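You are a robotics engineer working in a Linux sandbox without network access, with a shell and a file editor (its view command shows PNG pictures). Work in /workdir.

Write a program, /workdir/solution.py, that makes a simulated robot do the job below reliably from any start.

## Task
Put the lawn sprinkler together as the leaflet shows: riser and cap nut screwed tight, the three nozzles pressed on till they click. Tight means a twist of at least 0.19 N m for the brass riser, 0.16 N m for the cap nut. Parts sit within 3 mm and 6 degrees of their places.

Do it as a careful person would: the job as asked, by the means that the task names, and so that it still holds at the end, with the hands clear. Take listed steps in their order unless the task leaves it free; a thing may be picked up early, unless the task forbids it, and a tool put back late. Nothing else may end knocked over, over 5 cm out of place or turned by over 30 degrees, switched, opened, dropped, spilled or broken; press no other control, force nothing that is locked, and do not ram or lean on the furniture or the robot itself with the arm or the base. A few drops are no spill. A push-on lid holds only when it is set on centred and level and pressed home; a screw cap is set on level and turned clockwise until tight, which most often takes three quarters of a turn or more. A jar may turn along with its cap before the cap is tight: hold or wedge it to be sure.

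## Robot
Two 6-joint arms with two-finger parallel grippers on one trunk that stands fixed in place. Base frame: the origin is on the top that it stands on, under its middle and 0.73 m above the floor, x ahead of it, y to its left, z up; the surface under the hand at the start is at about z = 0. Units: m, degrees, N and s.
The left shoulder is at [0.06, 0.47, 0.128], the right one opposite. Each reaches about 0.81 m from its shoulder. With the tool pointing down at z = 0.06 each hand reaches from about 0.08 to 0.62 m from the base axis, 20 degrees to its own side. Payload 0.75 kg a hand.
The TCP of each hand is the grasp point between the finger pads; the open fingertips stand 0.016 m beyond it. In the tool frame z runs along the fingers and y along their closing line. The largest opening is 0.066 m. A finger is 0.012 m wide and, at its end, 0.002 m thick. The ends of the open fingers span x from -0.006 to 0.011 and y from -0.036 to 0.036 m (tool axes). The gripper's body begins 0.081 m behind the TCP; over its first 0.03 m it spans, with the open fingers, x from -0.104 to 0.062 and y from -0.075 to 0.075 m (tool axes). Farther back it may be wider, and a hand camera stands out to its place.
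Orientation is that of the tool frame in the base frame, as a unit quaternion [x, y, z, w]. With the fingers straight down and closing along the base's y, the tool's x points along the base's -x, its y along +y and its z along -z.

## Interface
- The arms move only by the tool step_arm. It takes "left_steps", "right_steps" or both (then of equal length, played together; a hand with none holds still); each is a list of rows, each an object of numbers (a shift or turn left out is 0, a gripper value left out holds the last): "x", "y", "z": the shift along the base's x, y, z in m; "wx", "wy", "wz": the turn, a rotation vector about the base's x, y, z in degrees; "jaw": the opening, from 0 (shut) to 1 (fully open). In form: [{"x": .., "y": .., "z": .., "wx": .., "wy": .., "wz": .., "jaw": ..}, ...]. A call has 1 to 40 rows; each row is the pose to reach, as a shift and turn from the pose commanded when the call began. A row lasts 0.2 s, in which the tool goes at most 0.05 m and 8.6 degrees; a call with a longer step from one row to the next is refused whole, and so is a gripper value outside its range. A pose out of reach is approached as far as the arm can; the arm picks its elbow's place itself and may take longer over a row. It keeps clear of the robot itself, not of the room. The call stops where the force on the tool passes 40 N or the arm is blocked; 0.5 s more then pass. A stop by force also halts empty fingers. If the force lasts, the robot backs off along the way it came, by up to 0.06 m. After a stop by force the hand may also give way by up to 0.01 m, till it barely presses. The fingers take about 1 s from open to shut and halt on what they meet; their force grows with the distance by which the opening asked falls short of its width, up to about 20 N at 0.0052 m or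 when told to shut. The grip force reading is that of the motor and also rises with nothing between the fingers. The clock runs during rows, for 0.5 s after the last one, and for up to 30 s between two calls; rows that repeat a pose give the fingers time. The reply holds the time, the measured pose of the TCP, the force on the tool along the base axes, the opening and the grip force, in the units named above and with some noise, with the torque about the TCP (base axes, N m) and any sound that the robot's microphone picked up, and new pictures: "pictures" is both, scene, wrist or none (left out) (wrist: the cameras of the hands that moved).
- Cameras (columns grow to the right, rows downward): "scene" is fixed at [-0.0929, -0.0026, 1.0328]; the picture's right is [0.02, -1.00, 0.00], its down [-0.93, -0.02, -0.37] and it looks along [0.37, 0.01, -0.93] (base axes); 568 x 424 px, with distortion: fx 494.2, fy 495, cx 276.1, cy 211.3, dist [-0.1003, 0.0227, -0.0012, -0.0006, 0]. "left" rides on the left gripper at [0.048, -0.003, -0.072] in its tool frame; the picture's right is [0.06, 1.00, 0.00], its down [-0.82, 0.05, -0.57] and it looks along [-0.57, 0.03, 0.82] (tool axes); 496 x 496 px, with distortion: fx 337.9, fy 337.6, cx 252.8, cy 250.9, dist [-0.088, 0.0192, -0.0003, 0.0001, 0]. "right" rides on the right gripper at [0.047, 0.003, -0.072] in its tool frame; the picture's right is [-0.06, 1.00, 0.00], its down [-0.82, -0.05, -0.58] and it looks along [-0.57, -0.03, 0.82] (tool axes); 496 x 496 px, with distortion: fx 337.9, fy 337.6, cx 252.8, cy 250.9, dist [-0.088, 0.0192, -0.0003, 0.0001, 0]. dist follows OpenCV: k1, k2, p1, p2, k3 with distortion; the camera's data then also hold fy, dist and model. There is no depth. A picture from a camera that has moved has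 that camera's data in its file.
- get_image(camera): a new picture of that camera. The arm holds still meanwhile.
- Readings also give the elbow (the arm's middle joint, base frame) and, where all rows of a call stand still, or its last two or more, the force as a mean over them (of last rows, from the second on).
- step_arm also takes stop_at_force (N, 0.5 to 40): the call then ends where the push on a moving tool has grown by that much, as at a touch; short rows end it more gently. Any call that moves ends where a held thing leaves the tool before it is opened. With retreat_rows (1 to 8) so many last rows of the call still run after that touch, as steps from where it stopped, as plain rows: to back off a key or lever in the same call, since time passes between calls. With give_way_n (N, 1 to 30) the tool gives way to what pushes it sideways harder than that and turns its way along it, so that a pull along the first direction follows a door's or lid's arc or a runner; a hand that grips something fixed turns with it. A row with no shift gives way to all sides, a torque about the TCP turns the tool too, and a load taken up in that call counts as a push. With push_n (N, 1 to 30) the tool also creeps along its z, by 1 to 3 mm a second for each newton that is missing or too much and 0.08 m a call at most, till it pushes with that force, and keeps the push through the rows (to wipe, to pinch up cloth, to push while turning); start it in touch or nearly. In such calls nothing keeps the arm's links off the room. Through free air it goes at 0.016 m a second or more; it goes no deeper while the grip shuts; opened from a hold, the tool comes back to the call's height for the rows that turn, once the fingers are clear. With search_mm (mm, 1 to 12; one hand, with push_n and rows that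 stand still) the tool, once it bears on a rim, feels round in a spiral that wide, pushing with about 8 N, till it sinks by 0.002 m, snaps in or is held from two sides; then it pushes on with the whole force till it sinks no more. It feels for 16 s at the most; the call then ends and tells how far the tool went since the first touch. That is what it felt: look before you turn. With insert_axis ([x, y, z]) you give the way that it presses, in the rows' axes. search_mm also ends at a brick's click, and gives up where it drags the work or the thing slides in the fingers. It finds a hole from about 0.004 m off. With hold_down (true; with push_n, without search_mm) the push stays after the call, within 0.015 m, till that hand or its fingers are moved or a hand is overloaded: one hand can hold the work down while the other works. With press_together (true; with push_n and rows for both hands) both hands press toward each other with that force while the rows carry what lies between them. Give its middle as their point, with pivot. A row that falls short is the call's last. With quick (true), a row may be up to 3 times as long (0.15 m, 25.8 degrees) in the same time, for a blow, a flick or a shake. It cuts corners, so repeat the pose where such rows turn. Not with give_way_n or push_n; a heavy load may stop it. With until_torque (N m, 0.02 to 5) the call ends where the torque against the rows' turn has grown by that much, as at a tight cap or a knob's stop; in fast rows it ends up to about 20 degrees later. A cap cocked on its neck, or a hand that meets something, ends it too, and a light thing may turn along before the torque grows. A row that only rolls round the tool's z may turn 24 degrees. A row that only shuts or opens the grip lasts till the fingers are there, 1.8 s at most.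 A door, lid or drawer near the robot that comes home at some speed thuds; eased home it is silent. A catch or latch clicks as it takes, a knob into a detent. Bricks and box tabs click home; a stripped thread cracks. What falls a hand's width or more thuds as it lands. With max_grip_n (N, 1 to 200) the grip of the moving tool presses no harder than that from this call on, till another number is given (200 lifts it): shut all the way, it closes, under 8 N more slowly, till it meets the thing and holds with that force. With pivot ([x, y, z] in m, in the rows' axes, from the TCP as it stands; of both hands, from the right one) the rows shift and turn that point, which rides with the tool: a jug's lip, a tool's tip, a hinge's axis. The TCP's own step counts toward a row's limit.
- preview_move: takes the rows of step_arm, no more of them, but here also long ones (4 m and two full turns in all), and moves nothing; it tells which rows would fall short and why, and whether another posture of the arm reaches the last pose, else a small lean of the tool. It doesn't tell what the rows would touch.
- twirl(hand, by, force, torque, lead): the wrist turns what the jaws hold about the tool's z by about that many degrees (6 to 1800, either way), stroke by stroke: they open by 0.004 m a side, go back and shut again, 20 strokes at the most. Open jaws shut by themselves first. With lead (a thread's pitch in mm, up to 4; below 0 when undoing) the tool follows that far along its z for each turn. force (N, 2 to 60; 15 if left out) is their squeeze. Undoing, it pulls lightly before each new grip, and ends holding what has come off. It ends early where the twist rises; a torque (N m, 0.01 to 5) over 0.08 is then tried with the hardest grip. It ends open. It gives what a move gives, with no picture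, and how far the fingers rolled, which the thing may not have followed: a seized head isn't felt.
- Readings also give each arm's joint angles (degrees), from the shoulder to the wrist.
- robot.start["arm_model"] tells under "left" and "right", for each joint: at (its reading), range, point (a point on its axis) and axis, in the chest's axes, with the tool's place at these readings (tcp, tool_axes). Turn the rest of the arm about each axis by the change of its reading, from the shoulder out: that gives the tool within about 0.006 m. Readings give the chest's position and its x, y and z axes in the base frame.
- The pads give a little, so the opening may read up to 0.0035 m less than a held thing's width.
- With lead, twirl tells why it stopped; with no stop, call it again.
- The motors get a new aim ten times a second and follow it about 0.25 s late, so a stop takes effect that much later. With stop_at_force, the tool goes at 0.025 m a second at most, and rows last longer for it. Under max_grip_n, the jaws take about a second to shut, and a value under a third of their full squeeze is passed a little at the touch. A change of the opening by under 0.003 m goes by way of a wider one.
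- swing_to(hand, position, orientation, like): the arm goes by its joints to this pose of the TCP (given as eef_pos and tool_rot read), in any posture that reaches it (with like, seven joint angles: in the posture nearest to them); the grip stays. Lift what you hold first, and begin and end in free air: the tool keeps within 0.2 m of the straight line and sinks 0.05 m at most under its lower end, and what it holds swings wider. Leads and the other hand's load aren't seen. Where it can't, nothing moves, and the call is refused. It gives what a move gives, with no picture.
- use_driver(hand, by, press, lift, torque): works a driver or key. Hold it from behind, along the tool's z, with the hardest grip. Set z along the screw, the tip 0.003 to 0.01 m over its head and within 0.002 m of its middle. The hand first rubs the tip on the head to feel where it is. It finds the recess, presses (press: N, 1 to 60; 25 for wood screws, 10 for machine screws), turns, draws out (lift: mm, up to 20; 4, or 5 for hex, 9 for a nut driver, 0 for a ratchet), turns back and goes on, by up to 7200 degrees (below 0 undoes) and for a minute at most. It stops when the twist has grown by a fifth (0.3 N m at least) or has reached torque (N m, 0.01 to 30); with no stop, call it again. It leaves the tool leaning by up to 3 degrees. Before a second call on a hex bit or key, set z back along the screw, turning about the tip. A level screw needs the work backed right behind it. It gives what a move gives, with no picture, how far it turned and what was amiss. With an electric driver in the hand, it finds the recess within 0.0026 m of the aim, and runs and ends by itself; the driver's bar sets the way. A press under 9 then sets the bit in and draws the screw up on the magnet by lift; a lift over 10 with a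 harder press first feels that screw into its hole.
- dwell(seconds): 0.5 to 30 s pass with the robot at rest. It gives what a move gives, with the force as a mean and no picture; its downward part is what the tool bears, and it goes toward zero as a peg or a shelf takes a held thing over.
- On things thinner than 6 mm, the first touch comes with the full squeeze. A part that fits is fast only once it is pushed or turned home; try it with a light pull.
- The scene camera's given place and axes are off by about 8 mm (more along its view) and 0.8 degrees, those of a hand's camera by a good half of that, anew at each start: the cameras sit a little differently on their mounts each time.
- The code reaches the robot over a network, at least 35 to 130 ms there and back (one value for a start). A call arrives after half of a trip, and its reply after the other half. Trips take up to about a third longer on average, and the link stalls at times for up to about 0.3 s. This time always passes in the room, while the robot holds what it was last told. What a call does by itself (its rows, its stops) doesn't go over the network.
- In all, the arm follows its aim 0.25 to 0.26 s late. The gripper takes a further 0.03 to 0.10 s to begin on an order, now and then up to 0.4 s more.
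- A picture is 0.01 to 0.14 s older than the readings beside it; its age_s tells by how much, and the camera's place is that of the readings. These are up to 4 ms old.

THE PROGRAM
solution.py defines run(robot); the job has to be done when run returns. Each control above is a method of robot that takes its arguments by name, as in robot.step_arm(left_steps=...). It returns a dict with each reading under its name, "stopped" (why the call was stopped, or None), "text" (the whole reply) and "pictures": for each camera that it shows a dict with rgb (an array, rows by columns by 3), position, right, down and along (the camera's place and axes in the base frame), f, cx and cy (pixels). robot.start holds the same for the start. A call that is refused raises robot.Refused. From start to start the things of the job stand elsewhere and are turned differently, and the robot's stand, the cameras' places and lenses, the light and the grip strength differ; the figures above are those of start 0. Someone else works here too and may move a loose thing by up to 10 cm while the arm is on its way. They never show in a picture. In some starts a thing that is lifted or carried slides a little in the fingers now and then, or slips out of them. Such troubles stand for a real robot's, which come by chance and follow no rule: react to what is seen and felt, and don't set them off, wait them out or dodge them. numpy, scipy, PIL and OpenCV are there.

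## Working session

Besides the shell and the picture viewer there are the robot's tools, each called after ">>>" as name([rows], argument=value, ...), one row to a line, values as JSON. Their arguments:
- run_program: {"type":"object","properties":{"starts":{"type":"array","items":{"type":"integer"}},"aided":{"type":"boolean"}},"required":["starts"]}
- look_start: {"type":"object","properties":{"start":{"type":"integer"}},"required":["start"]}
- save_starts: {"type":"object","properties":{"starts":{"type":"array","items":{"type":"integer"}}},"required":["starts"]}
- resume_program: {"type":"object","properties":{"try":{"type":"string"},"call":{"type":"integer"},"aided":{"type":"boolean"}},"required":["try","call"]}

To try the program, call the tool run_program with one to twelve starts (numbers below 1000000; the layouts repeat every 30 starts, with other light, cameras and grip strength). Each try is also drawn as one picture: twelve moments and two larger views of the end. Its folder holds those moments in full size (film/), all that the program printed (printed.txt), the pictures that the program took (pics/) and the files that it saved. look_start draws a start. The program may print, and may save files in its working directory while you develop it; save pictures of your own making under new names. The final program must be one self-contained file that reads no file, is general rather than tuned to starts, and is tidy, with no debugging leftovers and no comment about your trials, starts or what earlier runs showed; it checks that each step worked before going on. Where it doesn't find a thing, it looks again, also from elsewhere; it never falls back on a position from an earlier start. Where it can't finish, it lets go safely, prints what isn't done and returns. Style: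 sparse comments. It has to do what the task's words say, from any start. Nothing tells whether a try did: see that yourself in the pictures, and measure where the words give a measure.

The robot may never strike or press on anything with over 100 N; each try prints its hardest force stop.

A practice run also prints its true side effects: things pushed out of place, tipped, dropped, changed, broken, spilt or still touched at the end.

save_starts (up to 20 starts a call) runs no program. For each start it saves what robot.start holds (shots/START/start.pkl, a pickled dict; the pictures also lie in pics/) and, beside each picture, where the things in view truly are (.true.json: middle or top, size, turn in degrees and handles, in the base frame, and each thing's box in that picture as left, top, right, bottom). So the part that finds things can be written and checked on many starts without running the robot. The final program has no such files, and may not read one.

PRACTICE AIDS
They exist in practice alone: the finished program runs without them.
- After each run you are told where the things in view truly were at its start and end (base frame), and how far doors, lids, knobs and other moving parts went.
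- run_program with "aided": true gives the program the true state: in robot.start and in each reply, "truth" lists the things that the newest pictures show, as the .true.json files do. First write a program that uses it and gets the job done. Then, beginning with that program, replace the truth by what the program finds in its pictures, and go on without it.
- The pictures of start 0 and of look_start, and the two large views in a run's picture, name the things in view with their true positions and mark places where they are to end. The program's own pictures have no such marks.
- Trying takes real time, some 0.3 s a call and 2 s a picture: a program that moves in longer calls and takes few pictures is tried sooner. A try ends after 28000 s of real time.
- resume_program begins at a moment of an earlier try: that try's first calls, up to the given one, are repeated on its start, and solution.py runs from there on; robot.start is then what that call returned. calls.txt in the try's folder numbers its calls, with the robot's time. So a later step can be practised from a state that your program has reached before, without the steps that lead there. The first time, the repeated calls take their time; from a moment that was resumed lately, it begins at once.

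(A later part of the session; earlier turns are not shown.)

>>> run_program(starts=[400,411,412,413,414,415,416,417,418,419,420,421], aided=true)

```text
start 400: the program ran to its end; ended at 1032 s after 663 calls; force stops 0; side effects: none; picture: runs/029_start400/film.png
truly, at the start (base frame, m): grit screen middle [0.487, -0.115, 0.026], turned -105.0 degrees; bearing bush middle [0.48, 0.006, 0.018], turned -169.0 degrees; three-arm rotor middle [0.306, 0.377, 0.024], turned -34.0 degrees; brass riser middle [0.276, -0.239, 0.047], turned -99.0 degrees; cap nut middle [0.426, -0.249, 0.011], turned 5.0 degrees; arm nozzle middle [0.379, -0.204, 0.024], turned -90.0 degrees; arm nozzle middle [0.433, 0.025, 0.024], turned -96.0 degrees; arm nozzle middle [0.205, 0.076, 0.012], turned 48.0 degrees; sprinkler foot middle [0.384, 0.13, 0.034], turned -90.0 degrees; grey work board middle [0.365, 0.13, 0.006], turned -90.0 degrees; leaflet middle [0.626, 0.131, 0.133], turned -89.0 degrees; washing basket middle [0.325, -0.431, 0.043], turned -90.0 degrees; blue t-shirt middle [0.333, -0.453, 0.048], its own corners (two of the hem, then the upper outer ends) [[0.427, -0.445, 0.008], [0.323, -0.472, 0.006], [0.413, -0.324, 0.016], [0.403, -0.513, 0.005]], the middle of its top edge [0.223, -0.421, 0.009], 12% lying open; grease tin middle [0.67, -0.29, 0.031], turned -90.0 degrees
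truly, at the end (base frame, m): bearing bush middle [0.362, 0.133, 0.08], turned -153.0 degrees; three-arm rotor middle [0.372, 0.123, 0.098], turned -102.0 degrees; brass riser middle [0.362, 0.133, 0.083], turned -73.0 degrees; cap nut middle [0.362, 0.133, 0.123], turned -177.0 degrees; arm nozzle middle [0.442, 0.134, 0.111], turned -83.0 degrees; arm nozzle middle [0.322, 0.202, 0.111], turned -92.0 degrees; arm nozzle middle [0.323, 0.065, 0.111], turned -1.0 degrees; blue t-shirt middle [0.333, -0.453, 0.048], its own corners (two of the hem, then the upper outer ends) [[0.427, -0.445, 0.008], [0.323, -0.472, 0.006], [0.413, -0.324, 0.016], [0.403, -0.513, 0.005]], the middle of its top edge [0.223, -0.421, 0.009], 12% lying open; washing basket middle [0.325, -0.431, 0.043], turned -90.0 degrees; grinding paste tin middle [0.63, -0.52, 0.024], turned -90.0 degrees; sprinkler foot middle [0.381, 0.133, 0.034], turned -91.0 degrees; hand cleaner tin middle [0.66, -0.41, 0.05], turned -90.0 degrees; grey work board middle [0.365, 0.13, 0.006], turned -90.0 degrees
The brass riser holds against 0.36 N m.
The cap nut holds against 0.32 N m.
The sprinkler is assembled.
calls 664 real 1328 cpu 49

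start 411: the program ran to its end; ended at 905 s after 611 calls; force stops 0; side effects: none; picture: runs/029_start411/film.png
truly, at the start (base frame, m): grit screen middle [0.353, -0.096, 0.026], turned 1.0 degrees; bearing bush middle [0.477, -0.123, 0.018], turned 101.0 degrees; three-arm rotor middle [0.329, 0.244, 0.024], turned 21.0 degrees; brass riser middle [0.423, -0.164, 0.052], turned 91.0 degrees; cap nut middle [0.247, -0.099, 0.023], turned 127.0 degrees; arm nozzle middle [0.445, -0.286, 0.024], turned 33.0 degrees; arm nozzle middle [0.309, -0.283, 0.024], turned 175.0 degrees; arm nozzle middle [0.207, 0.001, 0.012], turned 98.0 degrees; sprinkler foot middle [0.384, 0.03, 0.034], turned -90.0 degrees; grey work board middle [0.365, 0.03, 0.006], turned -90.0 degrees; leaflet middle [0.615, 0.03, 0.133], turned -90.0 degrees; washing basket middle [0.325, -0.53, 0.043], turned -90.0 degrees; blue t-shirt middle [0.333, -0.552, 0.048], its own corners (two of the hem, then the upper outer ends) [[0.427, -0.544, 0.008], [0.323, -0.571, 0.006], [0.414, -0.423, 0.016], [0.403, -0.612, 0.005]], the middle of its top edge [0.223, -0.52, 0.009], 12% lying open
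truly, at the end (base frame, m): bearing bush middle [0.36, 0.035, 0.08], turned 124.0 degrees; three-arm rotor middle [0.364, 0.049, 0.098], turned 19.0 degrees; brass riser middle [0.36, 0.035, 0.083], turned 60.0 degrees; cap nut middle [0.36, 0.035, 0.123], turned 82.0 degrees; arm nozzle middle [0.439, 0.037, 0.111], turned 103.0 degrees; arm nozzle middle [0.321, -0.035, 0.111], turned -143.0 degrees; arm nozzle middle [0.318, 0.103, 0.111], turned 39.0 degrees; blue t-shirt middle [0.333, -0.552, 0.048], its own corners (two of the hem, then the upper outer ends) [[0.427, -0.544, 0.008], [0.323, -0.571, 0.006], [0.414, -0.423, 0.016], [0.403, -0.612, 0.005]], the middle of its top edge [0.223, -0.52, 0.009], 12% lying open; washing basket middle [0.325, -0.53, 0.043], turned -90.0 degrees; hand cleaner tin middle [0.66, -0.51, 0.05], turned -90.0 degrees; grinding paste tin middle [0.63, -0.62, 0.024], turned -90.0 degrees
The brass riser holds against 0.34 N m.
The cap nut holds against 0.32 N m.
The sprinkler is assembled.
calls 612 real 1266 cpu 29

start 412: the program ran to its end; ended at 1018 s after 731 calls; force stops 0; side effects: none; picture: runs/029_start412/film.png
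truly, at the start (base frame, m): grit screen middle [0.38, -0.235, 0.026], turned 20.0 degrees; bearing bush middle [0.241, -0.059, 0.018], turned -122.0 degrees; three-arm rotor middle [0.328, 0.349, 0.024], turned 75.0 degrees; brass riser middle [0.31, -0.222, 0.052], turned 161.0 degrees; cap nut middle [0.235, -0.314, 0.023], turned -157.0 degrees; arm nozzle middle [0.194, -0.245, 0.012], turned -112.0 degrees; arm nozzle middle [0.397, -0.158, 0.024], turned -47.0 degrees; arm nozzle middle [0.24, -0.195, 0.024], turned -110.0 degrees; sprinkler foot middle [0.384, 0.03, 0.034], turned -90.0 degrees; grey work board middle [0.365, 0.03, 0.006], turned -90.0 degrees; leaflet middle [0.622, 0.021, 0.133], turned -91.0 degrees; washing basket middle [0.325, -0.53, 0.043], turned -90.0 degrees; blue t-shirt middle [0.333, -0.553, 0.048], its own corners (two of the hem, then the upper outer ends) [[0.427, -0.544, 0.008], [0.323, -0.572, 0.006], [0.414, -0.424, 0.016], [0.402, -0.612, 0.005]], the middle of its top edge [0.223, -0.52, 0.009], 12% lying open; grease tin middle [0.67, -0.39, 0.031], turned -90.0 degrees
truly, at the end (base frame, m): three-arm rotor middle [0.368, 0.043, 0.098], turned 15.0 degrees; brass riser middle [0.363, 0.03, 0.083], turned 138.0 degrees; cap nut middle [0.363, 0.03, 0.123], turned -42.0 degrees; arm nozzle middle [0.326, 0.1, 0.111], turned -74.0 degrees; arm nozzle middle [0.32, -0.038, 0.112], turned -62.0 degrees; arm nozzle middle [0.442, 0.026, 0.111], turned -118.0 degrees; blue t-shirt middle [0.333, -0.553, 0.048], its own corners (two of the hem, then the upper outer ends) [[0.427, -0.544, 0.008], [0.323, -0.572, 0.006], [0.414, -0.424, 0.016], [0.402, -0.612, 0.005]], the middle of its top edge [0.223, -0.52, 0.009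], 12% lying open; washing basket middle [0.325, -0.53, 0.043], turned -90.0 degrees; hand cleaner tin middle [0.66, -0.51, 0.05], turned -90.0 degrees; grinding paste tin middle [0.63, -0.62, 0.024], turned -90.0 degrees; grease tin middle [0.67, -0.39, 0.031], turned -90.0 degrees
The brass riser holds against 0.35 N m.
Setback with the bearing bush: the bearing bush would not go on
Setback with the rotor: the arm was stopped in row 10 (left hand): the held thing left the tool; the commanded pose is now the measured one
The cap nut holds against 0.32 N m.
The sprinkler is assembled.
calls 732 real 1348 cpu 44

start 413: the program ran to its end; ended at 1104 s after 779 calls; force stops 0; side effects: none; picture: runs/029_start413/film.png
truly, at the start (base frame, m): grit screen middle [0.245, -0.057, 0.026], turned 142.0 degrees; bearing bush middle [0.112, -0.101, 0.006], turned 139.0 degrees; three-arm rotor middle [0.275, 0.244, 0.024], turned 162.0 degrees; brass riser middle [0.323, -0.159, 0.052], turned -66.0 degrees; cap nut middle [0.486, -0.387, 0.015], turned 162.0 degrees; arm nozzle middle [0.261, -0.2, 0.024], turned -142.0 degrees; arm nozzle middle [0.306, -0.305, 0.024], turned -171.0 degrees; arm nozzle middle [0.187, -0.1, 0.009], turned 104.0 degrees; sprinkler foot middle [0.384, 0.03, 0.034], turned -90.0 degrees; grey work board middle [0.365, 0.03, 0.006], turned -90.0 degrees; leaflet middle [0.627, 0.062, 0.133], turned -89.0 degrees; washing basket middle [0.325, -0.53, 0.043], turned -90.0 degrees; blue t-shirt middle [0.333, -0.552, 0.048], its own corners (two of the hem, then the upper outer ends) [[0.427, -0.544, 0.008], [0.323, -0.571, 0.006], [0.414, -0.423, 0.016], [0.403, -0.612, 0.005]], the middle of its top edge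 [0.223, -0.52, 0.009], 12% lying open
truly, at the end (base frame, m): bearing bush middle [0.364, 0.031, 0.08], turned -149.0 degrees; three-arm rotor middle [0.349, 0.029, 0.098], turned 138.0 degrees; brass riser middle [0.364, 0.031, 0.083], turned -70.0 degrees; cap nut middle [0.364, 0.031, 0.123], turned 163.0 degrees; arm nozzle middle [0.324, -0.037, 0.111], turned -126.0 degrees; arm nozzle middle [0.324, 0.101, 0.111], turned 166.0 degrees; arm nozzle middle [0.443, 0.032, 0.111], turned 32.0 degrees; blue t-shirt middle [0.333, -0.552, 0.048], its own corners (two of the hem, then the upper outer ends) [[0.427, -0.544, 0.008], [0.323, -0.571, 0.006], [0.414, -0.423, 0.016], [0.403, -0.612, 0.005]], the middle of its top edge [0.223, -0.52, 0.009], 12% lying open; washing basket middle [0.325, -0.53, 0.043], turned -90.0 degrees; hand cleaner tin middle [0.66, -0.51, 0.05], turned -90.0 degrees; grinding paste tin middle [0.63, -0.62, 0.024], turned -90.0 degrees
The brass riser holds against 0.37 N m.
The cap nut holds against 0.32 N m.
Setback with the nozzle: the nozzle has shifted in the fingers
The sprinkler is assembled.
calls 780 real 1460 cpu 63

start 414: the program ran to its end; ended at 1008 s after 740 calls; force stops 0; side effects: none; picture: runs/029_start414/film.png
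truly, at the start (base frame, m): grit screen middle [0.33, -0.357, 0.026], turned -12.0 degrees; bearing bush middle [0.354, -0.194, 0.018], turned 13.0 degrees; three-arm rotor middle [0.342, 0.275, 0.024], turned -89.0 degrees; brass riser middle [0.475, -0.188, 0.052], turned 77.0 degrees; cap nut middle [0.428, -0.389, 0.011], turned -32.0 degrees; arm nozzle middle [0.282, -0.318, 0.024], turned -112.0 degrees; arm nozzle middle [0.242, -0.327, 0.024], turned -131.0 degrees; arm nozzle middle [0.241, -0.129, 0.024], turned -154.0 degrees; blue t-shirt middle [0.333, -0.602, 0.048], its own corners (two of the hem, then the upper outer ends) [[0.427, -0.594, 0.008], [0.323, -0.621, 0.006], [0.414, -0.473, 0.016], [0.403, -0.662, 0.005]], the middle of its top edge [0.223, -0.57, 0.009], 12% lying open; washing basket middle [0.325, -0.58, 0.043], turned -90.0 degrees; blue tray middle [0.295, 0.79, 0.018], turned -90.0 degrees
truly, at the end (base frame, m): bearing bush middle [0.361, -0.023, 0.08], turned 31.0 degrees; three-arm rotor middle [0.371, -0.033, 0.098], turned -103.0 degrees; brass riser middle [0.361, -0.022, 0.083], turned -7.0 degrees; cap nut middle [0.361, -0.022, 0.123], turned 139.0 degrees; arm nozzle middle [0.322, 0.047, 0.111], turned -83.0 degrees; arm nozzle middle [0.441, -0.023, 0.111], turned -161.0 degrees; arm nozzle middle [0.32, -0.091, 0.111], turned -157.0 degrees; blue t-shirt middle [0.333, -0.602, 0.048], its own corners (two of the hem, then the upper outer ends) [[0.427, -0.594, 0.008], [0.323, -0.621, 0.006], [0.414, -0.473, 0.016], [0.403, -0.662, 0.005]], the middle of its top edge [0.223, -0.57, 0.009], 12% lying open; washing basket middle [0.325, -0.58, 0.043], turned -90.0 degrees; blue tray middle [0.295, 0.79,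 0.018], turned -90.0 degrees; hand cleaner tin middle [0.66, -0.56, 0.05], turned -90.0 degrees; grease tin middle [0.67, -0.44, 0.031], turned -90.0 degrees
The brass riser holds against 0.39 N m.
The cap nut holds against 0.32 N m.
The sprinkler is assembled.
calls 741 real 1361 cpu 32

start 415: the program ran to its end; ended at 881 s after 618 calls; force stops 0; side effects: none; picture: runs/029_start415/film.png
truly, at the start (base frame, m): grit screen middle [0.394, -0.309, 0.026], turned 63.0 degrees; bearing bush middle [0.473, -0.164, 0.018], turned -49.0 degrees; three-arm rotor middle [0.296, 0.292, 0.024], turned 147.0 degrees; brass riser middle [0.49, -0.285, 0.052], turned -154.0 degrees; cap nut middle [0.408, -0.162, 0.023], turned 45.0 degrees; arm nozzle middle [0.193, -0.065, 0.012], turned 144.0 degrees; arm nozzle middle [0.253, -0.006, 0.024], turned 109.0 degrees; arm nozzle middle [0.337, -0.114, 0.024], turned 135.0 degrees; sprinkler foot middle [0.384, 0.03, 0.034], turned -90.0 degrees; grey work board middle [0.365, 0.03, 0.006], turned -90.0 degrees; leaflet middle [0.615, 0.03, 0.133], turned -90.0 degrees; washing basket middle [0.325, -0.53, 0.043], turned -90.0 degrees; blue t-shirt middle [0.333, -0.552, 0.048], its own corners (two of the hem, then the upper outer ends) [[0.427, -0.544, 0.008], [0.323, -0.571, 0.006], [0.414, -0.423, 0.016], [0.403, -0.612, 0.005]], the middle of its top edge [0.223, -0.52, 0.009], 12% lying open
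truly, at the end (base frame, m): three-arm rotor middle [0.35, 0.028, 0.098], turned 137.0 degrees; brass riser middle [0.365, 0.031, 0.083], turned -86.0 degrees; cap nut middle [0.365, 0.031, 0.123], turned 69.0 degrees; arm nozzle middle [0.325, 0.1, 0.111], turned 117.0 degrees; arm nozzle middle [0.443, 0.03, 0.111], turned 99.0 degrees; arm nozzle middle [0.324, -0.038, 0.111], turned 133.0 degrees; blue t-shirt middle [0.333, -0.552, 0.048], its own corners (two of the hem, then the upper outer ends) [[0.427, -0.544, 0.008], [0.323, -0.571, 0.006], [0.414, -0.423, 0.016], [0.403, -0.612, 0.005]], the middle of its top edge [0.223, -0.52, 0.009], 12% lying open; washing basket middle [0.325, -0.53, 0.043], turned -90.0 degrees; hand cleaner tin middle [0.66, -0.51, 0.05], turned -90.0 degrees; grinding paste tin middle [0.63, -0.62, 0.024], turned -90.0 degrees; grease tin middle [0.67, -0.39, 0.031], turned -90.0 degrees
Setback with the brass riser: the brass riser is not in the fingers
The brass riser holds against 0.34 N m.
The cap nut holds against 0.33 N m.
The sprinkler is assembled.
calls 619 real 1285 cpu 32

start 416: the program ran to its end; ended at 764 s after 499 calls; force stops 0; side effects: none; picture: runs/029_start416/film.png
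truly, at the start (base frame, m): grit screen middle [0.286, -0.344, 0.014], turned 57.0 degrees; bearing bush middle [0.198, 0.034, 0.006], turned -105.0 degrees; three-arm rotor middle [0.395, 0.318, 0.024], turned 51.0 degrees; brass riser middle [0.387, -0.347, 0.045], turned -110.0 degrees; cap nut middle [0.188, -0.213, 0.011], turned -163.0 degrees; arm nozzle middle [0.483, -0.239, 0.024], turned -70.0 degrees; arm nozzle middle [0.329, -0.269, 0.024], turned -61.0 degrees; arm nozzle middle [0.208, -0.168, 0.012], turned -144.0 degrees; sprinkler foot middle [0.384, 0.03, 0.034], turned -90.0 degrees; grey work board middle [0.365, 0.03, 0.006], turned -90.0 degrees; leaflet middle [0.623, 0.01, 0.133], turned -89.0 degrees; washing basket middle [0.325, -0.53, 0.043], turned -90.0 degrees; blue t-shirt middle [0.333, -0.552, 0.048], its own corners (two of the hem, then the upper outer ends) [[0.427, -0.544, 0.008], [0.323, -0.571, 0.006], [0.414, -0.423, 0.016], [0.403, -0.612, 0.005]], the middle of its top edge [0.223, -0.52, 0.009], 12% lying open; grease tin middle [0.67, -0.39, 0.031], turned -90.0 degrees; hand cleaner tin middle [0.66, -0.51, 0.05], turned -90.0 degrees
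truly, at the end (base frame, m): three-arm rotor middle [0.367, 0.046, 0.098], turned 17.0 degrees; brass riser middle [0.363, 0.032, 0.083], turned 52.0 degrees; cap nut middle [0.363, 0.032, 0.123], turned -132.0 degrees; arm nozzle middle [0.323, 0.102, 0.111], turned -32.0 degrees; arm nozzle middle [0.321, -0.036, 0.111], turned -39.0 degrees; arm nozzle middle [0.442, 0.03, 0.111], turned -99.0 degrees; blue t-shirt middle [0.333, -0.552, 0.048], its own corners (two of the hem, then the upper outer ends) [[0.427, -0.544, 0.008], [0.323, -0.571, 0.006], [0.414, -0.423, 0.016], [0.403, -0.612, 0.005]], the middle of its top edge [0.223, -0.52, 0.009], 12% lying open; washing basket middle [0.325, -0.53, 0.043], turned -90.0 degrees; hand cleaner tin middle [0.66, -0.51, 0.05], turned -90.0 degrees; grinding paste tin middle [0.63, -0.62, 0.024], turned -90.0 degrees; grease tin middle [0.67, -0.39, 0.031], turned -90.0 degrees
The brass riser holds against 0.33 N m.
The cap nut holds against 0.31 N m.
The sprinkler is assembled.
calls 500 real 1076 cpu 32

start 417: the program ran to its end; ended at 856 s after 621 calls; force stops 0; side effects: none; picture: runs/029_start417/film.png
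truly, at the start (base frame, m): grit screen middle [0.33, -0.163, 0.026], turned 144.0 degrees; bearing bush middle [0.336, -0.226, 0.018], turned 153.0 degrees; three-arm rotor middle [0.279, 0.313, 0.024], turned 93.0 degrees; brass riser middle [0.19, -0.149, 0.04], turned -57.0 degrees; cap nut middle [0.208, -0.052, 0.011], turned 62.0 degrees; arm nozzle middle [0.395, -0.085, 0.024], turned 67.0 degrees; arm nozzle middle [0.288, -0.318, 0.024], turned 124.0 degrees; arm nozzle middle [0.277, -0.095, 0.024], turned -79.0 degrees; sprinkler foot middle [0.384, 0.03, 0.034], turned -90.0 degrees; grey work board middle [0.365, 0.03, 0.006], turned -90.0 degrees; leaflet middle [0.626, 0.052, 0.133], turned -91.0 degrees; washing basket middle [0.325, -0.53, 0.043], turned -90.0 degrees; blue t-shirt middle [0.333, -0.553, 0.048], its own corners (two of the hem, then the upper outer ends) [[0.427, -0.544, 0.008], [0.323, -0.572, 0.006], [0.414, -0.424, 0.016], [0.402, -0.612, 0.005]], the middle of its top edge [0.223, -0.52, 0.009], 12% lying open
truly, at the end (base frame, m): bearing bush middle [0.361, 0.034, 0.08], turned 173.0 degrees; three-arm rotor middle [0.364, 0.048, 0.098], turned 19.0 degrees; brass riser middle [0.36, 0.034, 0.083], turned -55.0 degrees; cap nut middle [0.36, 0.034, 0.123], turned -7.0 degrees; arm nozzle middle [0.319, 0.102, 0.111], turned 74.0 degrees; arm nozzle middle [0.439, 0.035, 0.111], turned -99.0 degrees; arm nozzle middle [0.321, -0.037, 0.111], turned -72.0 degrees; blue t-shirt middle [0.333, -0.553, 0.048], its own corners (two of the hem, then the upper outer ends) [[0.427, -0.544, 0.008], [0.323, -0.572, 0.006], [0.414, -0.424, 0.016], [0.402, -0.612, 0.005]], the middle of its top edge [0.223, -0.52, 0.009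], 12% lying open; washing basket middle [0.325, -0.53, 0.043], turned -90.0 degrees; hand cleaner tin middle [0.66, -0.51, 0.05], turned -90.0 degrees; grinding paste tin middle [0.63, -0.62, 0.024], turned -90.0 degrees
The brass riser holds against 0.34 N m.
The cap nut holds against 0.32 N m.
The sprinkler is assembled.
calls 622 real 1230 cpu 30

start 418: the program ran to its end; ended at 911 s after 663 calls; force stops 0; side effects: none; picture: runs/029_start418/film.png
truly, at the start (base frame, m): grit screen middle [0.504, -0.288, 0.026], turned -111.0 degrees; bearing bush middle [0.398, -0.296, 0.018], turned -176.0 degrees; three-arm rotor middle [0.251, 0.229, 0.024], turned 101.0 degrees; brass riser middle [0.457, 0.178, 0.052], turned 103.0 degrees; cap nut middle [0.412, -0.247, 0.023], turned -23.0 degrees; arm nozzle middle [0.259, -0.338, 0.012], turned 130.0 degrees; arm nozzle middle [0.343, -0.274, 0.024], turned 81.0 degrees; arm nozzle middle [0.228, -0.074, 0.024], turned -17.0 degrees; sprinkler foot middle [0.384, 0.03, 0.034], turned -90.0 degrees; grey work board middle [0.365, 0.03, 0.006], turned -90.0 degrees; leaflet middle [0.621, 0.037, 0.133], turned -92.0 degrees; blue t-shirt middle [0.333, -0.553, 0.048], its own corners (two of the hem, then the upper outer ends) [[0.427, -0.544, 0.008], [0.323, -0.572, 0.006], [0.414, -0.424, 0.016], [0.402, -0.612, 0.005]], the middle of its top edge [0.223, -0.52, 0.009], 12% lying open; washing basket middle [0.325, -0.53, 0.043], turned -90.0 degrees
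truly, at the end (base frame, m): bearing bush middle [0.361, 0.028, 0.08], turned -35.0 degrees; three-arm rotor middle [0.365, 0.043, 0.098], turned 19.0 degrees; brass riser middle [0.361, 0.029, 0.083], turned 101.0 degrees; cap nut middle [0.361, 0.029, 0.123], turned -81.0 degrees; arm nozzle middle [0.44, 0.031, 0.111], turned -81.0 degrees; arm nozzle middle [0.323, -0.042, 0.111], turned 119.0 degrees; arm nozzle middle [0.319, 0.097, 0.111], turned 10.0 degrees; blue t-shirt middle [0.333, -0.553, 0.048], its own corners (two of the hem, then the upper outer ends) [[0.427, -0.544, 0.008], [0.323, -0.572, 0.006], [0.414, -0.424, 0.016], [0.402, -0.612, 0.005]], the middle of its top edge [0.223, -0.52, 0.009], 12% lying open; washing basket middle [0.325, -0.53, 0.043], turned -90.0 degrees; hand cleaner tin middle [0.66, -0.51, 0.05], turned -90.0 degrees; grinding paste tin middle [0.63, -0.62, 0.024], turned -90.0 degrees; grease tin middle [0.67, -0.39, 0.031], turned -90.0 degrees
The brass riser holds against 0.34 N m.
The cap nut holds against 0.37 N m.
The sprinkler is assembled.
calls 664 real 1342 cpu 28

start 419: the program ran to its end; ended at 867 s after 562 calls; force stops 0; side effects: none; picture: runs/029_start419/film.png
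truly, at the start (base frame, m): grit screen middle [0.487, -0.185, 0.026], turned -113.0 degrees; bearing bush middle [0.39, -0.343, 0.006], turned -27.0 degrees; three-arm rotor middle [0.262, 0.276, 0.024], turned -177.0 degrees; brass riser middle [0.236, -0.293, 0.052], turned 127.0 degrees; cap nut middle [0.485, -0.273, 0.023], turned -20.0 degrees; arm nozzle middle [0.295, -0.271, 0.024], turned 88.0 degrees; arm nozzle middle [0.279, -0.13, 0.024], turned 83.0 degrees; arm nozzle middle [0.234, 0.018, 0.024], turned 84.0 degrees; sprinkler foot middle [0.384, 0.03, 0.034], turned -90.0 degrees; grey work board middle [0.365, 0.03, 0.006], turned -90.0 degrees; leaflet middle [0.625, 0.034, 0.133], turned -89.0 degrees; washing basket middle [0.325, -0.53, 0.043], turned -90.0 degrees; blue t-shirt middle [0.333, -0.553, 0.048], its own corners (two of the hem, then the upper outer ends) [[0.427, -0.544, 0.008], [0.323, -0.572, 0.006], [0.414, -0.424, 0.016], [0.402, -0.612, 0.005]], the middle of its top edge [0.223, -0.52, 0.009], 12% lying open; grease tin middle [0.67, -0.39, 0.031], turned -90.0 degrees
truly, at the end (base frame, m): bearing bush middle [0.357, 0.037, 0.08], turned 149.0 degrees; three-arm rotor middle [0.342, 0.035, 0.098], turned 138.0 degrees; brass riser middle [0.357, 0.038, 0.083], turned -155.0 degrees; cap nut middle [0.357, 0.038, 0.123], turned -98.0 degrees; arm nozzle middle [0.436, 0.038, 0.111], turned -156.0 degrees; arm nozzle middle [0.317, -0.031, 0.111], turned 104.0 degrees; arm nozzle middle [0.317, 0.107, 0.111], turned 93.0 degrees; blue t-shirt middle [0.333, -0.553, 0.048], its own corners (two of the hem, then the upper outer ends) [[0.427, -0.544, 0.008], [0.323, -0.572, 0.006], [0.414, -0.424, 0.016], [0.402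, -0.612, 0.005]], the middle of its top edge [0.223, -0.52, 0.009], 12% lying open; washing basket middle [0.325, -0.53, 0.043], turned -90.0 degrees; hand cleaner tin middle [0.66, -0.51, 0.05], turned -90.0 degrees; grinding paste tin middle [0.63, -0.62, 0.024], turned -90.0 degrees; blue tray middle [0.295, 0.84, 0.018], turned -90.0 degrees
truly, parts that move: white mailer left front ear turns from 90 (shut) to 0 (open) degrees: -0 at the start, -0 to -0 on the way, -0 at the end; white mailer front wall turns from 90 (shut) to 0 (open) degrees: 0 at the start, 0 to 0 on the way, 0 at the end; white mailer right front ear turns from 90 (shut) to 0 (open) degrees: -0 at the start, -0 to -0 on the way, -0 at the end
The brass riser holds against 0.34 N m.
The cap nut holds against 0.34 N m.
The sprinkler is assembled.
calls 563 real 1216 cpu 28

start 420: the program ran to its end; ended at 846 s after 563 calls; force stops 0; side effects: none; picture: runs/029_start420/film.png
truly, at the start (base frame, m): grit screen middle [0.236, -0.08, 0.026], turned 121.0 degrees; bearing bush middle [0.352, -0.125, 0.018], turned 152.0 degrees; three-arm rotor middle [0.32, 0.347, 0.024], turned 44.0 degrees; brass riser middle [0.203, -0.244, 0.046], turned -98.0 degrees; cap nut middle [0.457, -0.284, 0.023], turned 177.0 degrees; arm nozzle middle [0.365, -0.244, 0.024], turned 70.0 degrees; arm nozzle middle [0.409, -0.347, 0.012], turned -146.0 degrees; arm nozzle middle [0.249, -0.147, 0.024], turned -169.0 degrees; sprinkler foot middle [0.384, 0.03, 0.034], turned -90.0 degrees; grey work board middle [0.365, 0.03, 0.006], turned -90.0 degrees; leaflet middle [0.621, 0.044, 0.133], turned -91.0 degrees; washing basket middle [0.325, -0.53, 0.043], turned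 -90.0 degrees; blue t-shirt middle [0.333, -0.552, 0.048], its own corners (two of the hem, then the upper outer ends) [[0.427, -0.544, 0.008], [0.323, -0.571, 0.006], [0.414, -0.423, 0.016], [0.403, -0.612, 0.005]], the middle of its top edge [0.223, -0.52, 0.009], 12% lying open; grease tin middle [0.67, -0.39, 0.031], turned -90.0 degrees
truly, at the end (base frame, m): bearing bush middle [0.361, 0.034, 0.08], turned 164.0 degrees; three-arm rotor middle [0.366, 0.048, 0.098], turned 18.0 degrees; brass riser middle [0.361, 0.034, 0.083], turned 172.0 degrees; cap nut middle [0.361, 0.034, 0.123], turned -143.0 degrees; arm nozzle middle [0.323, -0.036, 0.111], turned 96.0 degrees; arm nozzle middle [0.321, 0.102, 0.111], turned 5.0 degrees; arm nozzle middle [0.441, 0.035, 0.111], turned -144.0 degrees; blue t-shirt middle [0.333, -0.552, 0.048], its own corners (two of the hem, then the upper outer ends) [[0.427, -0.544, 0.008], [0.323, -0.571, 0.006], [0.414, -0.423, 0.016], [0.403, -0.612, 0.005]], the middle of its top edge [0.223, -0.52, 0.009], 12% lying open; washing basket middle [0.325, -0.53, 0.043], turned -90.0 degrees; hand cleaner tin middle [0.66, -0.51, 0.05], turned -90.0 degrees; grinding paste tin middle [0.63, -0.62, 0.024], turned -90.0 degrees
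The brass riser holds against 0.34 N m.
The cap nut holds against 0.31 N m.
The sprinkler is assembled.
calls 564 real 1220 cpu 37

start 421: the program ran to its end; ended at 1009 s after 692 calls; force stops 0; side effects: none; picture: runs/029_start421/film.png
truly, at the start (base frame, m): grit screen middle [0.283, 0.175, 0.026], turned 50.0 degrees; bearing bush middle [0.236, 0.097, 0.018], turned 54.0 degrees; three-arm rotor middle [0.349, 0.32, 0.024], turned -34.0 degrees; brass riser middle [0.18, -0.142, 0.04], turned 33.0 degrees; cap nut middle [0.353, -0.276, 0.023], turned -68.0 degrees; arm nozzle middle [0.266, -0.235, 0.024], turned 160.0 degrees; arm nozzle middle [0.541, -0.223, 0.009], turned 87.0 degrees; arm nozzle middle [0.321, -0.17, 0.024], turned -30.0 degrees; sprinkler foot middle [0.384, 0.03, 0.034], turned -90.0 degrees; grey work board middle [0.365, 0.03, 0.006], turned -90.0 degrees; leaflet middle [0.615, 0.03, 0.133], turned -90.0 degrees
truly, at the end (base frame, m): three-arm rotor middle [0.372, 0.023, 0.098], turned -102.0 degrees; brass riser middle [0.362, 0.034, 0.083], turned 70.0 degrees; cap nut middle [0.362, 0.034, 0.123], turned -35.0 degrees; arm nozzle middle [0.321, 0.102, 0.111], turned -171.0 degrees; arm nozzle middle [0.441, 0.035, 0.111], turned -67.0 degrees; arm nozzle middle [0.323, -0.036, 0.111], turned -17.0 degrees; blue t-shirt middle [0.333, -0.553, 0.048], its own corners (two of the hem, then the upper outer ends) [[0.427, -0.544, 0.008], [0.323, -0.572, 0.006], [0.414, -0.424, 0.016], [0.402, -0.612, 0.005]], the middle of its top edge [0.223, -0.52, 0.009], 12% lying open; washing basket middle [0.325, -0.53, 0.043], turned -90.0 degrees; hand cleaner tin middle [0.66, -0.51,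 0.05], turned -90.0 degrees
Setback with the grit screen: the grit screen is not where it was
The brass riser holds against 0.34 N m.
The cap nut holds against 0.31 N m.
The sprinkler is assembled.
calls 693 real 1329 cpu 62
```

```bash
cd /workdir; grep -v "step left\| cal \|text: stops\|coloured\|twist\|foot foot" runs/029_start412/out.txt | sed -n '/CHECKPOINT 2/,/CHECKPOINT 4/p' | cut -c1-175
```

```text
[215 355s] CHECKPOINT 2
[215 355s] plan bearing bush 0.1155 direct left 0.0 squeeze 0.0
[218 362s] loose bearing bush share 0.51 pos [233.93 -58.47  10.51] tilt 0.1 moved [-1.87  1.79 -0.52  0.12  0.05  0.  ] TRUE [0.241, -0.059] 0.012 t0 y-122
[221 364s] at grasp [-0.02  0.56 -1.    0.17  0.03  0.12]
[223 366s] gripped 0.0265 31.5
[225 368s] held bearing bush share 0.48 pos [233.88 -55.64  41.39] tilt 2.5 moved [-0.75  2.45  0.85  2.53  0.68  0.01] TRUE [0.241, -0.057] 0.042 t0 y-122
[227 372s] held bearing bush share 0.63 pos [361.82  32.57 152.32] tilt 2.0 moved [-0.29  0.89  1.08  1.37  0.76 -0.  ] TRUE [0.37, 0.031] 0.151 t2 y-105
[233 377s] held bearing bush share 0.63 pos [357.81  29.9  141.43] tilt 0.3 moved [-0.08  0.15  0.44 -0.05 -0.   -0.  ] TRUE [0.365, 0.028] 0.139 t4 y-105
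[245 387s] held bearing bush share 0.64 pos [357.4   32.23  99.39] tilt 12.2 moved [-0.78  1.53  0.34 10.7   6.29 -0.02] TRUE [0.365, 0.029] 0.096 t8 y-98
[245 387s] SEAT bearing bush [-0.89  1.71 25.96] inside 18.4 tilt 12.1567
[247 390s] held bearing bush share 0.64 pos [355.11  33.5  154.12] tilt 10.2 moved [-0.04  0.05  0.81 -1.57 -1.09 -0.03] TRUE [0.363, 0.031] 0.15 t7 y-98
[251 394s] held bearing bush share 0.58 pos [358.3   29.28 140.44] tilt 0.7 moved [ 0.03 -0.04 -0.15  0.15  0.15  0.  ] TRUE [0.366, 0.027] 0.138 t2 y-98
[262 403s] held bearing bush share 0.66 pos [358.51  28.97 112.11] tilt 3.0 moved [-0.27  0.35  0.07  3.54  2.1   0.01] TRUE [0.366, 0.027] 0.111 t0 y-97
[262 403s] SEAT bearing bush [ 0.06 -1.3  38.49] inside 18.4 tilt 2.9561
[264 406s] held bearing bush share 0.57 pos [359.23  30.83 154.16] tilt 3.3 moved [-0.07  0.07  0.1   0.13 -0.03 -0.  ] TRUE [0.367, 0.028] 0.153 t1 y-97
[270 411s] held bearing bush share 0.54 pos [358.55  30.24 137.83] tilt 0.1 moved [ 0.04  0.03  0.14 -0.25 -0.13  0.  ] TRUE [0.366, 0.028] 0.136 t3 y-97
[279 419s] held bearing bush share 0.65 pos [358.79  28.84 111.86] tilt 2.8 moved [-0.2   0.3  -0.08  3.62  2.08 -0.01] TRUE [0.367, 0.027] 0.111 t0 y-96
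[279 419s] SEAT bearing bush [ 0.72 -1.87 38.36] inside 18.4 tilt 2.8451
[281 421s] held bearing bush share 0.60 pos [359.41  29.22 152.94] tilt 2.4 moved [ 0.35 -0.42 -0.3  -0.49 -0.18  0.  ] TRUE [0.367, 0.027] 0.152 t1 y-96
[286 425s] held bearing bush share 0.59 pos [358.84  29.66 139.75] tilt 0.6 moved [ 0.1  -0.11 -0.15 -0.14 -0.04 -0.  ] TRUE [0.366, 0.028] 0.139 t2 y-96
[295 433s] held bearing bush share 0.72 pos [358.47  29.74 109.95] tilt 8.1 moved [-0.95  1.27  0.99  7.63  4.41 -0.  ] TRUE [0.366, 0.028] 0.108 t7 y-96
[295 433s] SEAT bearing bush [-0.55  0.57 36.21] inside 18.4 tilt 8.1443
[297 435s] held bearing bush share 0.66 pos [356.64  31.32 153.12] tilt 8.2 moved [ 0.24 -0.15 -0.13 -0.21 -0.08  0.01] TRUE [0.364, 0.029] 0.151 t7 y-96
[300 438s] held bearing bush share 0.61 pos [360.27  29.49 140.14] tilt 0.4 moved [ 0.04 -0.22 -0.07 -0.21 -0.15 -0.  ] TRUE [0.367, 0.028] 0.14 t1 y-95
[309 446s] held bearing bush share 0.64 pos [359.43  28.97 110.37] tilt 4.1 moved [-0.28  0.36  0.29  3.82  2.17 -0.01] TRUE [0.367, 0.028] 0.11 t3 y-96
[309 446s] SEAT bearing bush [-0.1  -1.31 36.84] inside 18.4 tilt 4.0815
[311 448s] held bearing bush share 0.67 pos [360.23  30.8  155.87] tilt 4.2 moved [-0.02  0.14  0.15 -0.17 -0.01  0.01] TRUE [0.368, 0.029] 0.154 t4 y-96
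[314 451s] held bearing bush share 0.65 pos [359.37  28.89 139.44] tilt 0.6 moved [ 0.04  0.39  0.2   0.    0.06 -0.  ] TRUE [0.366, 0.027] 0.139 t1 y-95
[323 459s] held bearing bush share 0.63 pos [359.28  28.96 110.52] tilt 3.8 moved [-0.32  0.2   0.18  3.87  2.39  0.01] TRUE [0.366, 0.028] 0.109 t3 y-95
[323 459s] SEAT bearing bush [ 1.04 -0.35 36.83] inside 18.4 tilt 3.8055
[324 460s] SETBACK bearing bush the bearing bush would not go on
[326 463s] rest 3.0388 [0.31 0.19 0.03] 25.0 14.6322
[328 466s] held bearing bush share 0.54 pos [308.1  188.49  45.6 ] tilt 14.1 moved [-0.12 -0.14  0.    0.13  0.01 -0.01] TRUE [0.316, 0.186] 0.041 t14 y-97
[342 486s] examined bearing bush share 1.54 pos [309.37 188.87  11.78] tilt 0.0 moved  TRUE [0.316, 0.188] 0.012 t0 y-97
[344 489s] perch bearing bush share 0.36 pos [358.82  29.67  97.46] tilt 0.1 moved [-0.02 -0.12 23.82  0.03  0.05 -0.  ] TRUE [0.316, 0.188] 0.012 t0 y-97
[344 489s] plan bearing bush 0.1342 direct left 0.0 squeeze 0.0
[346 493s] loose bearing bush share 0.55 pos [308.82 189.48  13.19] tilt 0.2 moved [-0.54  0.62  1.4  -0.11 -0.16 -0.  ] TRUE [0.316, 0.188] 0.012 t0 y-97
[350 497s] at grasp [-0.34 -0.72 -0.35 -0.11  0.08 -0.14]
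[352 499s] gripped 0.0266 31.0
[354 501s] held bearing bush share 0.43 pos [308.5  191.53  42.79] tilt 2.7 moved [ 0.94  0.63 -0.33  2.12  1.69  0.01] TRUE [0.316, 0.19] 0.042 t0 y-97
[356 506s] held bearing bush share 0.66 pos [359.04  29.29 148.28] tilt 1.7 moved [-0.62  0.59  0.85  1.17  0.62 -0.01] TRUE [0.367, 0.027] 0.146 t2 y-91
[360 509s] held bearing bush share 0.67 pos [358.49  30.2  138.4 ] tilt 0.3 moved [-0.02  0.08  0.13  0.08 -0.03 -0.  ] TRUE [0.366, 0.028] 0.136 t4 y-91
[369 517s] held bearing bush share 0.58 pos [358.46  30.34 111.2 ] tilt 3.0 moved [-0.14  0.32 -0.39  3.02  1.61 -0.03] TRUE [0.366, 0.028] 0.11 t1 y-93
[369 517s] SEAT bearing bush [-0.5   0.69 37.6 ] inside 18.4 tilt 3.0485
[371 519s] held bearing bush share 0.60 pos [357.9   30.91 152.32] tilt 2.9 moved [-0.11  0.23  0.67 -0.19 -0.03  0.  ] TRUE [0.366, 0.029] 0.151 t1 y-93
[376 524s] held bearing bush share 0.58 pos [358.99  29.18 139.89] tilt 0.3 moved [ 0.08 -0.09 -0.22 -0.05  0.02 -0.  ] TRUE [0.367, 0.027] 0.137 t4 y-93
[385 531s] held bearing bush share 0.64 pos [359.28  28.39 112.37] tilt 2.7 moved [-0.27  0.32 -0.07  2.92  1.61  0.01] TRUE [0.367, 0.026] 0.111 t1 y-94
[385 531s] SEAT bearing bush [ 0.47 -1.19 38.64] inside 18.4 tilt 2.7042
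[387 534s] held bearing bush share 0.59 pos [359.15  29.83 152.94] tilt 3.2 moved [-0.09  0.2   0.41  0.08  0.09  0.  ] TRUE [0.367, 0.027] 0.152 t1 y-95
[390 536s] held bearing bush share 0.61 pos [358.82  29.47 138.09] tilt 0.0 moved [ 0.04 -0.09 -0.14  0.02 -0.01 -0.  ] TRUE [0.366, 0.028] 0.136 t3 y-94
[406 550s] held bearing bush share 0.62 pos [358.58  30.08  73.72] tilt 2.9 moved [-0.15  0.17 -3.07  2.99  1.79  0.01] TRUE [0.366, 0.028] 0.073 t0 y-96
[406 550s] SEAT bearing bush [ 0.03 -0.07 -0.01] inside 18.4 tilt 2.9169
[410 554s] perch bearing bush share 0.46 pos [358.58  29.01  73.92] tilt 0.4 moved [-0.6  -0.53  0.09  0.36 -0.08 -0.01] TRUE [0.366, 0.028] 0.074 t0 y-96
[410 554s] CHECKPOINT 3
[410 554s] plan rotor 0.4115 direct left 0.0 squeeze 0.0
[412 559s] loose rotor share 0.68 pos [330.44 338.89  11.38] tilt 0.5 moved [ 0.04  0.22 -0.31  0.29 -0.21 -0.29] TRUE [0.328, 0.349] 0.012 t0 y75
[416 562s] at grasp [ 0.1   0.26  0.47  0.08 -0.08 -0.26]
[418 564s] gripped 0.0351 31.2
[420 567s] held rotor share 0.54 pos [328.31 338.85  40.1 ] tilt 1.2 moved [-0.05 -0.19  0.81  0.46  0.78  0.13] TRUE [0.326, 0.349] 0.04 t0 y74
[421 569s]    text: stopped in row 10 (left hand): the held thing left the tool; the commanded pose is now the measured one
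[421 569s] SETBACK rotor the arm was stopped in row 10 (left hand): the held thing left the tool; the commanded pose is now the measured one
[428 579s] perch rotor share 0.21 pos [359.03  29.81  85.75] tilt 0.6 moved [-0.01  0.14  0.18  0.02 -0.62  3.54] TRUE [0.363, 0.287] 0.012 t0 y65
[434 592s] examined rotor share 1.54 pos [364.03 275.26  11.66] tilt 0.1 moved  TRUE [0.363, 0.287] 0.012 t0 y65
[434 592s] plan rotor 0.3941 direct left 0.0 squeeze 0.0
[436 596s] loose rotor share 0.66 pos [363.28 275.77  11.48] tilt 0.5 moved [-0.76  0.51 -0.18  0.46  0.01 -0.31] TRUE [0.363, 0.287] 0.012 t0 y65
[441 600s] at grasp [-0.23 -0.15  0.85 -0.04  0.14  0.05]
[443 602s] gripped 0.0349 31.0
[445 604s] held rotor share 0.55 pos [361.59 276.99  38.37] tilt 1.7 moved [0.39 0.32 0.12 0.89 0.5  0.86] TRUE [0.361, 0.288] 0.038 t0 y65
[447 608s] held rotor share 0.48 pos [358.29  29.25 150.35] tilt 1.0 moved [ 0.11 -0.69 -0.7  -0.55  0.56  0.01] TRUE [0.369, 0.043] 0.148 t2 y18
[451 613s] held rotor share 0.50 pos [360.73  29.54 137.79] tilt 0.3 moved [-0.01 -0.11 -0.1  -0.1   0.07  0.14] TRUE [0.372, 0.044] 0.138 t0 y18
[462 623s] held rotor share 0.54 pos [359.35  28.81  83.72] tilt 1.0 moved [ 0.14 -0.4  -0.44 -0.27 -0.3   0.56] TRUE [0.37, 0.043] 0.083 t1 y18
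[462 623s] SEAT rotor [ 0.12 -0.4  -1.52] inside 11.6 tilt 1.0173
[466 628s] perch rotor share 0.59 pos [358.99  28.93  84.9 ] tilt 0.2 moved [-0.14 -0.59 -0.34 -0.16  0.19 -2.62] TRUE [0.37, 0.043] 0.085 t0 y18
[466 628s] CHECKPOINT 4
```

```bash
cd /workdir; for d in runs/029_start*; do echo -n "${d:14} "; grep "SEAT" $d/out.txt | awk '{printf "%s ", substr($4,1,3)}' ; echo; done; grep -v "step left\| cal \|text: stops\|coloured\|twist\|foot foot" runs/029_start413/out.txt | grep -B12 -A10 "SETBACK" | cut -c1-175
```

```text
400 gri bra bea bea rot cap noz noz noz noz noz 
411 gri bra bea rot cap noz noz noz noz noz noz 
412 gri bra bea bea bea bea bea bea bea bea bea rot cap cap noz noz noz noz noz 
413 gri bra bea rot cap noz noz noz noz noz noz noz noz noz noz noz noz 
414 gri bra bra bra bra bra bra bea rot cap noz noz noz noz noz noz noz 
415 gri bra bea rot rot cap noz noz noz noz noz noz noz 
416 gri bra bea rot cap noz noz noz 
417 gri bra bea rot cap noz noz noz 
418 gri bra bea rot cap cap noz noz noz noz noz noz noz 
419 gri bra bea rot cap noz noz noz noz 
420 gri bra bea rot rot rot cap noz noz noz 
421 gri bra bra bea rot rot cap noz noz noz noz 
[628 930s] held nozzle share 0.71 pos [203.54 -98.71  43.12] tilt 117.2 moved [-1.38 -1.5   2.18  0.3  -7.03  0.17] TRUE [0.188, -0.102] 0.024 t111 y102
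[628 930s] rest 10.5673 [0.15 0.07 0.02] 50.0 26.9391
[628 930s] ROUTE 7 0.0306 0 0
[630 940s] held nozzle share 0.77 pos [150.05  68.67  34.38] tilt 19.0 moved [-0.8   0.39 -0.73  4.34  7.25  0.04] TRUE [0.142, 0.068] 0.03 t22 y34
[630 940s] rest 9.5112 [0.15 0.07 0.02] 50.0 18.4865
[632 942s] held nozzle share 0.83 pos [152.98  68.57  32.42] tilt 18.8 moved [ 0.14 -0.09 -0.02 -0.11 -0.03 -0.03] TRUE [0.145, 0.068] 0.028 t22 y34
[646 961s] examined nozzle share 1.84 pos [155.3   67.12   0.13] tilt 0.0 moved  TRUE [0.151, 0.064] 0.0 t0 y34
[646 961s] plan nozzle 3.5857 direct left 10.0 squeeze 0.0
[648 966s] loose nozzle share 0.93 pos [155.68  67.72   0.65] tilt 0.1 moved [ 0.38  0.61  0.52 -0.04 -0.09  0.  ] TRUE [0.151, 0.064] 0.0 t0 y34
[654 970s] at grasp [-0.31 -0.37  0.89  0.05 -0.13  0.12]
[656 972s] gripped 0.0165 33.1
[658 974s] held nozzle share 0.87 pos [155.92  67.77  32.58] tilt 1.6 moved [ 0.55  0.01  0.7  -1.19 -0.4   0.  ] TRUE [0.152, 0.064] 0.031 t1 y34
[658 974s] SETBACK nozzle the nozzle has shifted in the fingers
[660 976s] rest 5.295 [0.15 0.07 0.02] 5.0 3.7464
[662 980s] held nozzle share 0.86 pos [149.37  69.92  29.61] tilt 4.2 moved [-0.05 -0.09 -0.31  0.43 -0.03  0.  ] TRUE [0.144, 0.066] 0.028 t5 y-3
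[673 991s] ROUTE 7 0.11 0 0
[676 1002s] examined nozzle share 1.78 pos [148.93  69.13   0.3 ] tilt 0.0 moved  TRUE [0.145, 0.066] 0.0 t0 y-2
[678 1006s] rotor rotor share 0.36 pos [368.24  34.09  85.18] tilt 0.1 moved [ 0.31 -0.53 -0.11  0.03  0.13  0.24] TRUE [0.35, 0.028] 0.085 t0 y137
[678 1006s] perch nozzle share 0.26 pos [447.94  37.8  106.5 ] tilt 0.2 moved [ 0.02  4.47  8.52 -0.14  0.05  3.  ] TRUE [0.326, 0.1] 0.098 t3 y164
[678 1006s] plan nozzle 4.587 direct left 10.0 squeeze 0.0
[680 1011s] loose nozzle share 0.93 pos [149.1   69.6    0.52] tilt 0.1 moved [ 0.18  0.47  0.22 -0.1   0.01 -0.  ] TRUE [0.145, 0.066] 0.0 t0 y-2
[684 1014s] at grasp [-0.61 -0.36 -0.17 -0.11  0.06  0.06]
[686 1016s] gripped 0.0168 33.4
```

```bash
cd /workdir; grep -l "search_mm" dev/*.py runs/*/calls.txt 2>/dev/null | head; grep -h "search_mm" dev/*.py | cut -c1-200 | head; grep -v " cal \|text: stops\|coloured\|twist\|foot foot" runs/029_start414/out.txt | sed -n '/CHECKPOINT 1/,/CHECKPOINT 2/p' | grep -B2 "SEAT" | cut -c1-175
```

```text
[131 223s]    step left 7.9 side [-1.31  0.45] turn [-0.31  0.4   0.33] F [7.2, 8.9, 14.9]
[132 223s] held brass riser share 0.79 pos [366.43 -19.42  56.5 ] tilt 1.2 moved [-0.11 -0.24  0.25 -1.36  0.85  0.01] TRUE [0.367, -0.019] 0.055 t1 y-15
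[132 223s] SEAT brass riser [ 1.02  0.74 12.08] inside 8.9 tilt 1.1778
--
[147 237s]    step left 7.3 side [-1.9   0.32] turn [-0.14  0.49  0.06] F [6.2, 10.9, 11.6]
[148 238s] held brass riser share 0.76 pos [366.8  -18.55  56.24] tilt 2.6 moved [-0.08 -0.31  0.39 -2.79  1.48  0.  ] TRUE [0.367, -0.017] 0.054 t2 y-15
[148 238s] SEAT brass riser [ 1.36  1.32 11.51] inside 8.9 tilt 2.5795
--
[161 251s]    step left 8.4 side [-1.45  0.05] turn [0.11 0.09 0.08] F [0.6, 2.7, 8.0]
[162 251s] held brass riser share 0.77 pos [365.95 -19.48  56.79] tilt 0.1 moved [-0.03 -0.06  0.06 -0.15  0.1  -0.  ] TRUE [0.366, -0.019] 0.056 t1 y-15
[162 251s] SEAT brass riser [ 0.88  1.16 12.18] inside 8.9 tilt 0.0842
--
[179 267s]    step left 3.8 side [-0.61 -0.25] turn [-0.09  0.74  0.42] F [0.4, 1.7, 11.9]
[180 268s] held brass riser share 0.73 pos [365.1  -20.    53.49] tilt 11.5 moved [ -0.63  -1.24   1.36 -10.64   6.01   0.02] TRUE [0.369, -0.013] 0.047 t11 y-15
[180 268s] SEAT brass riser [-0.55 -0.62  9.15] inside 8.9 tilt 11.5047
--
[197 284s]    step left 7.7 side [-1.3  -0.62] turn [0.09 0.55 0.01] F [-0.4, 1.6, 13.3]
[198 285s] held brass riser share 0.79 pos [364.48 -18.48  56.54] tilt 1.7 moved [-0.21 -0.3   0.42 -2.13  0.86  0.01] TRUE [0.365, -0.017] 0.055 t1 y-14
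[198 285s] SEAT brass riser [ 0.07  1.29 11.9 ] inside 8.9 tilt 1.6696
--
[217 303s]    step left 1.0 side [ 0.33 -0.52] turn [-0.11  0.49  0.22] F [-1.9, -1.2, 15.7]
[218 303s] held brass riser share 0.72 pos [364.78 -20.52  49.67] tilt 0.6 moved [-0.11 -0.    0.08 -0.81  0.75  0.01] TRUE [0.365, -0.02] 0.049 t0 y-15
[218 303s] SEAT brass riser [-0.65  0.08  4.99] inside 8.9 tilt 0.6009
```

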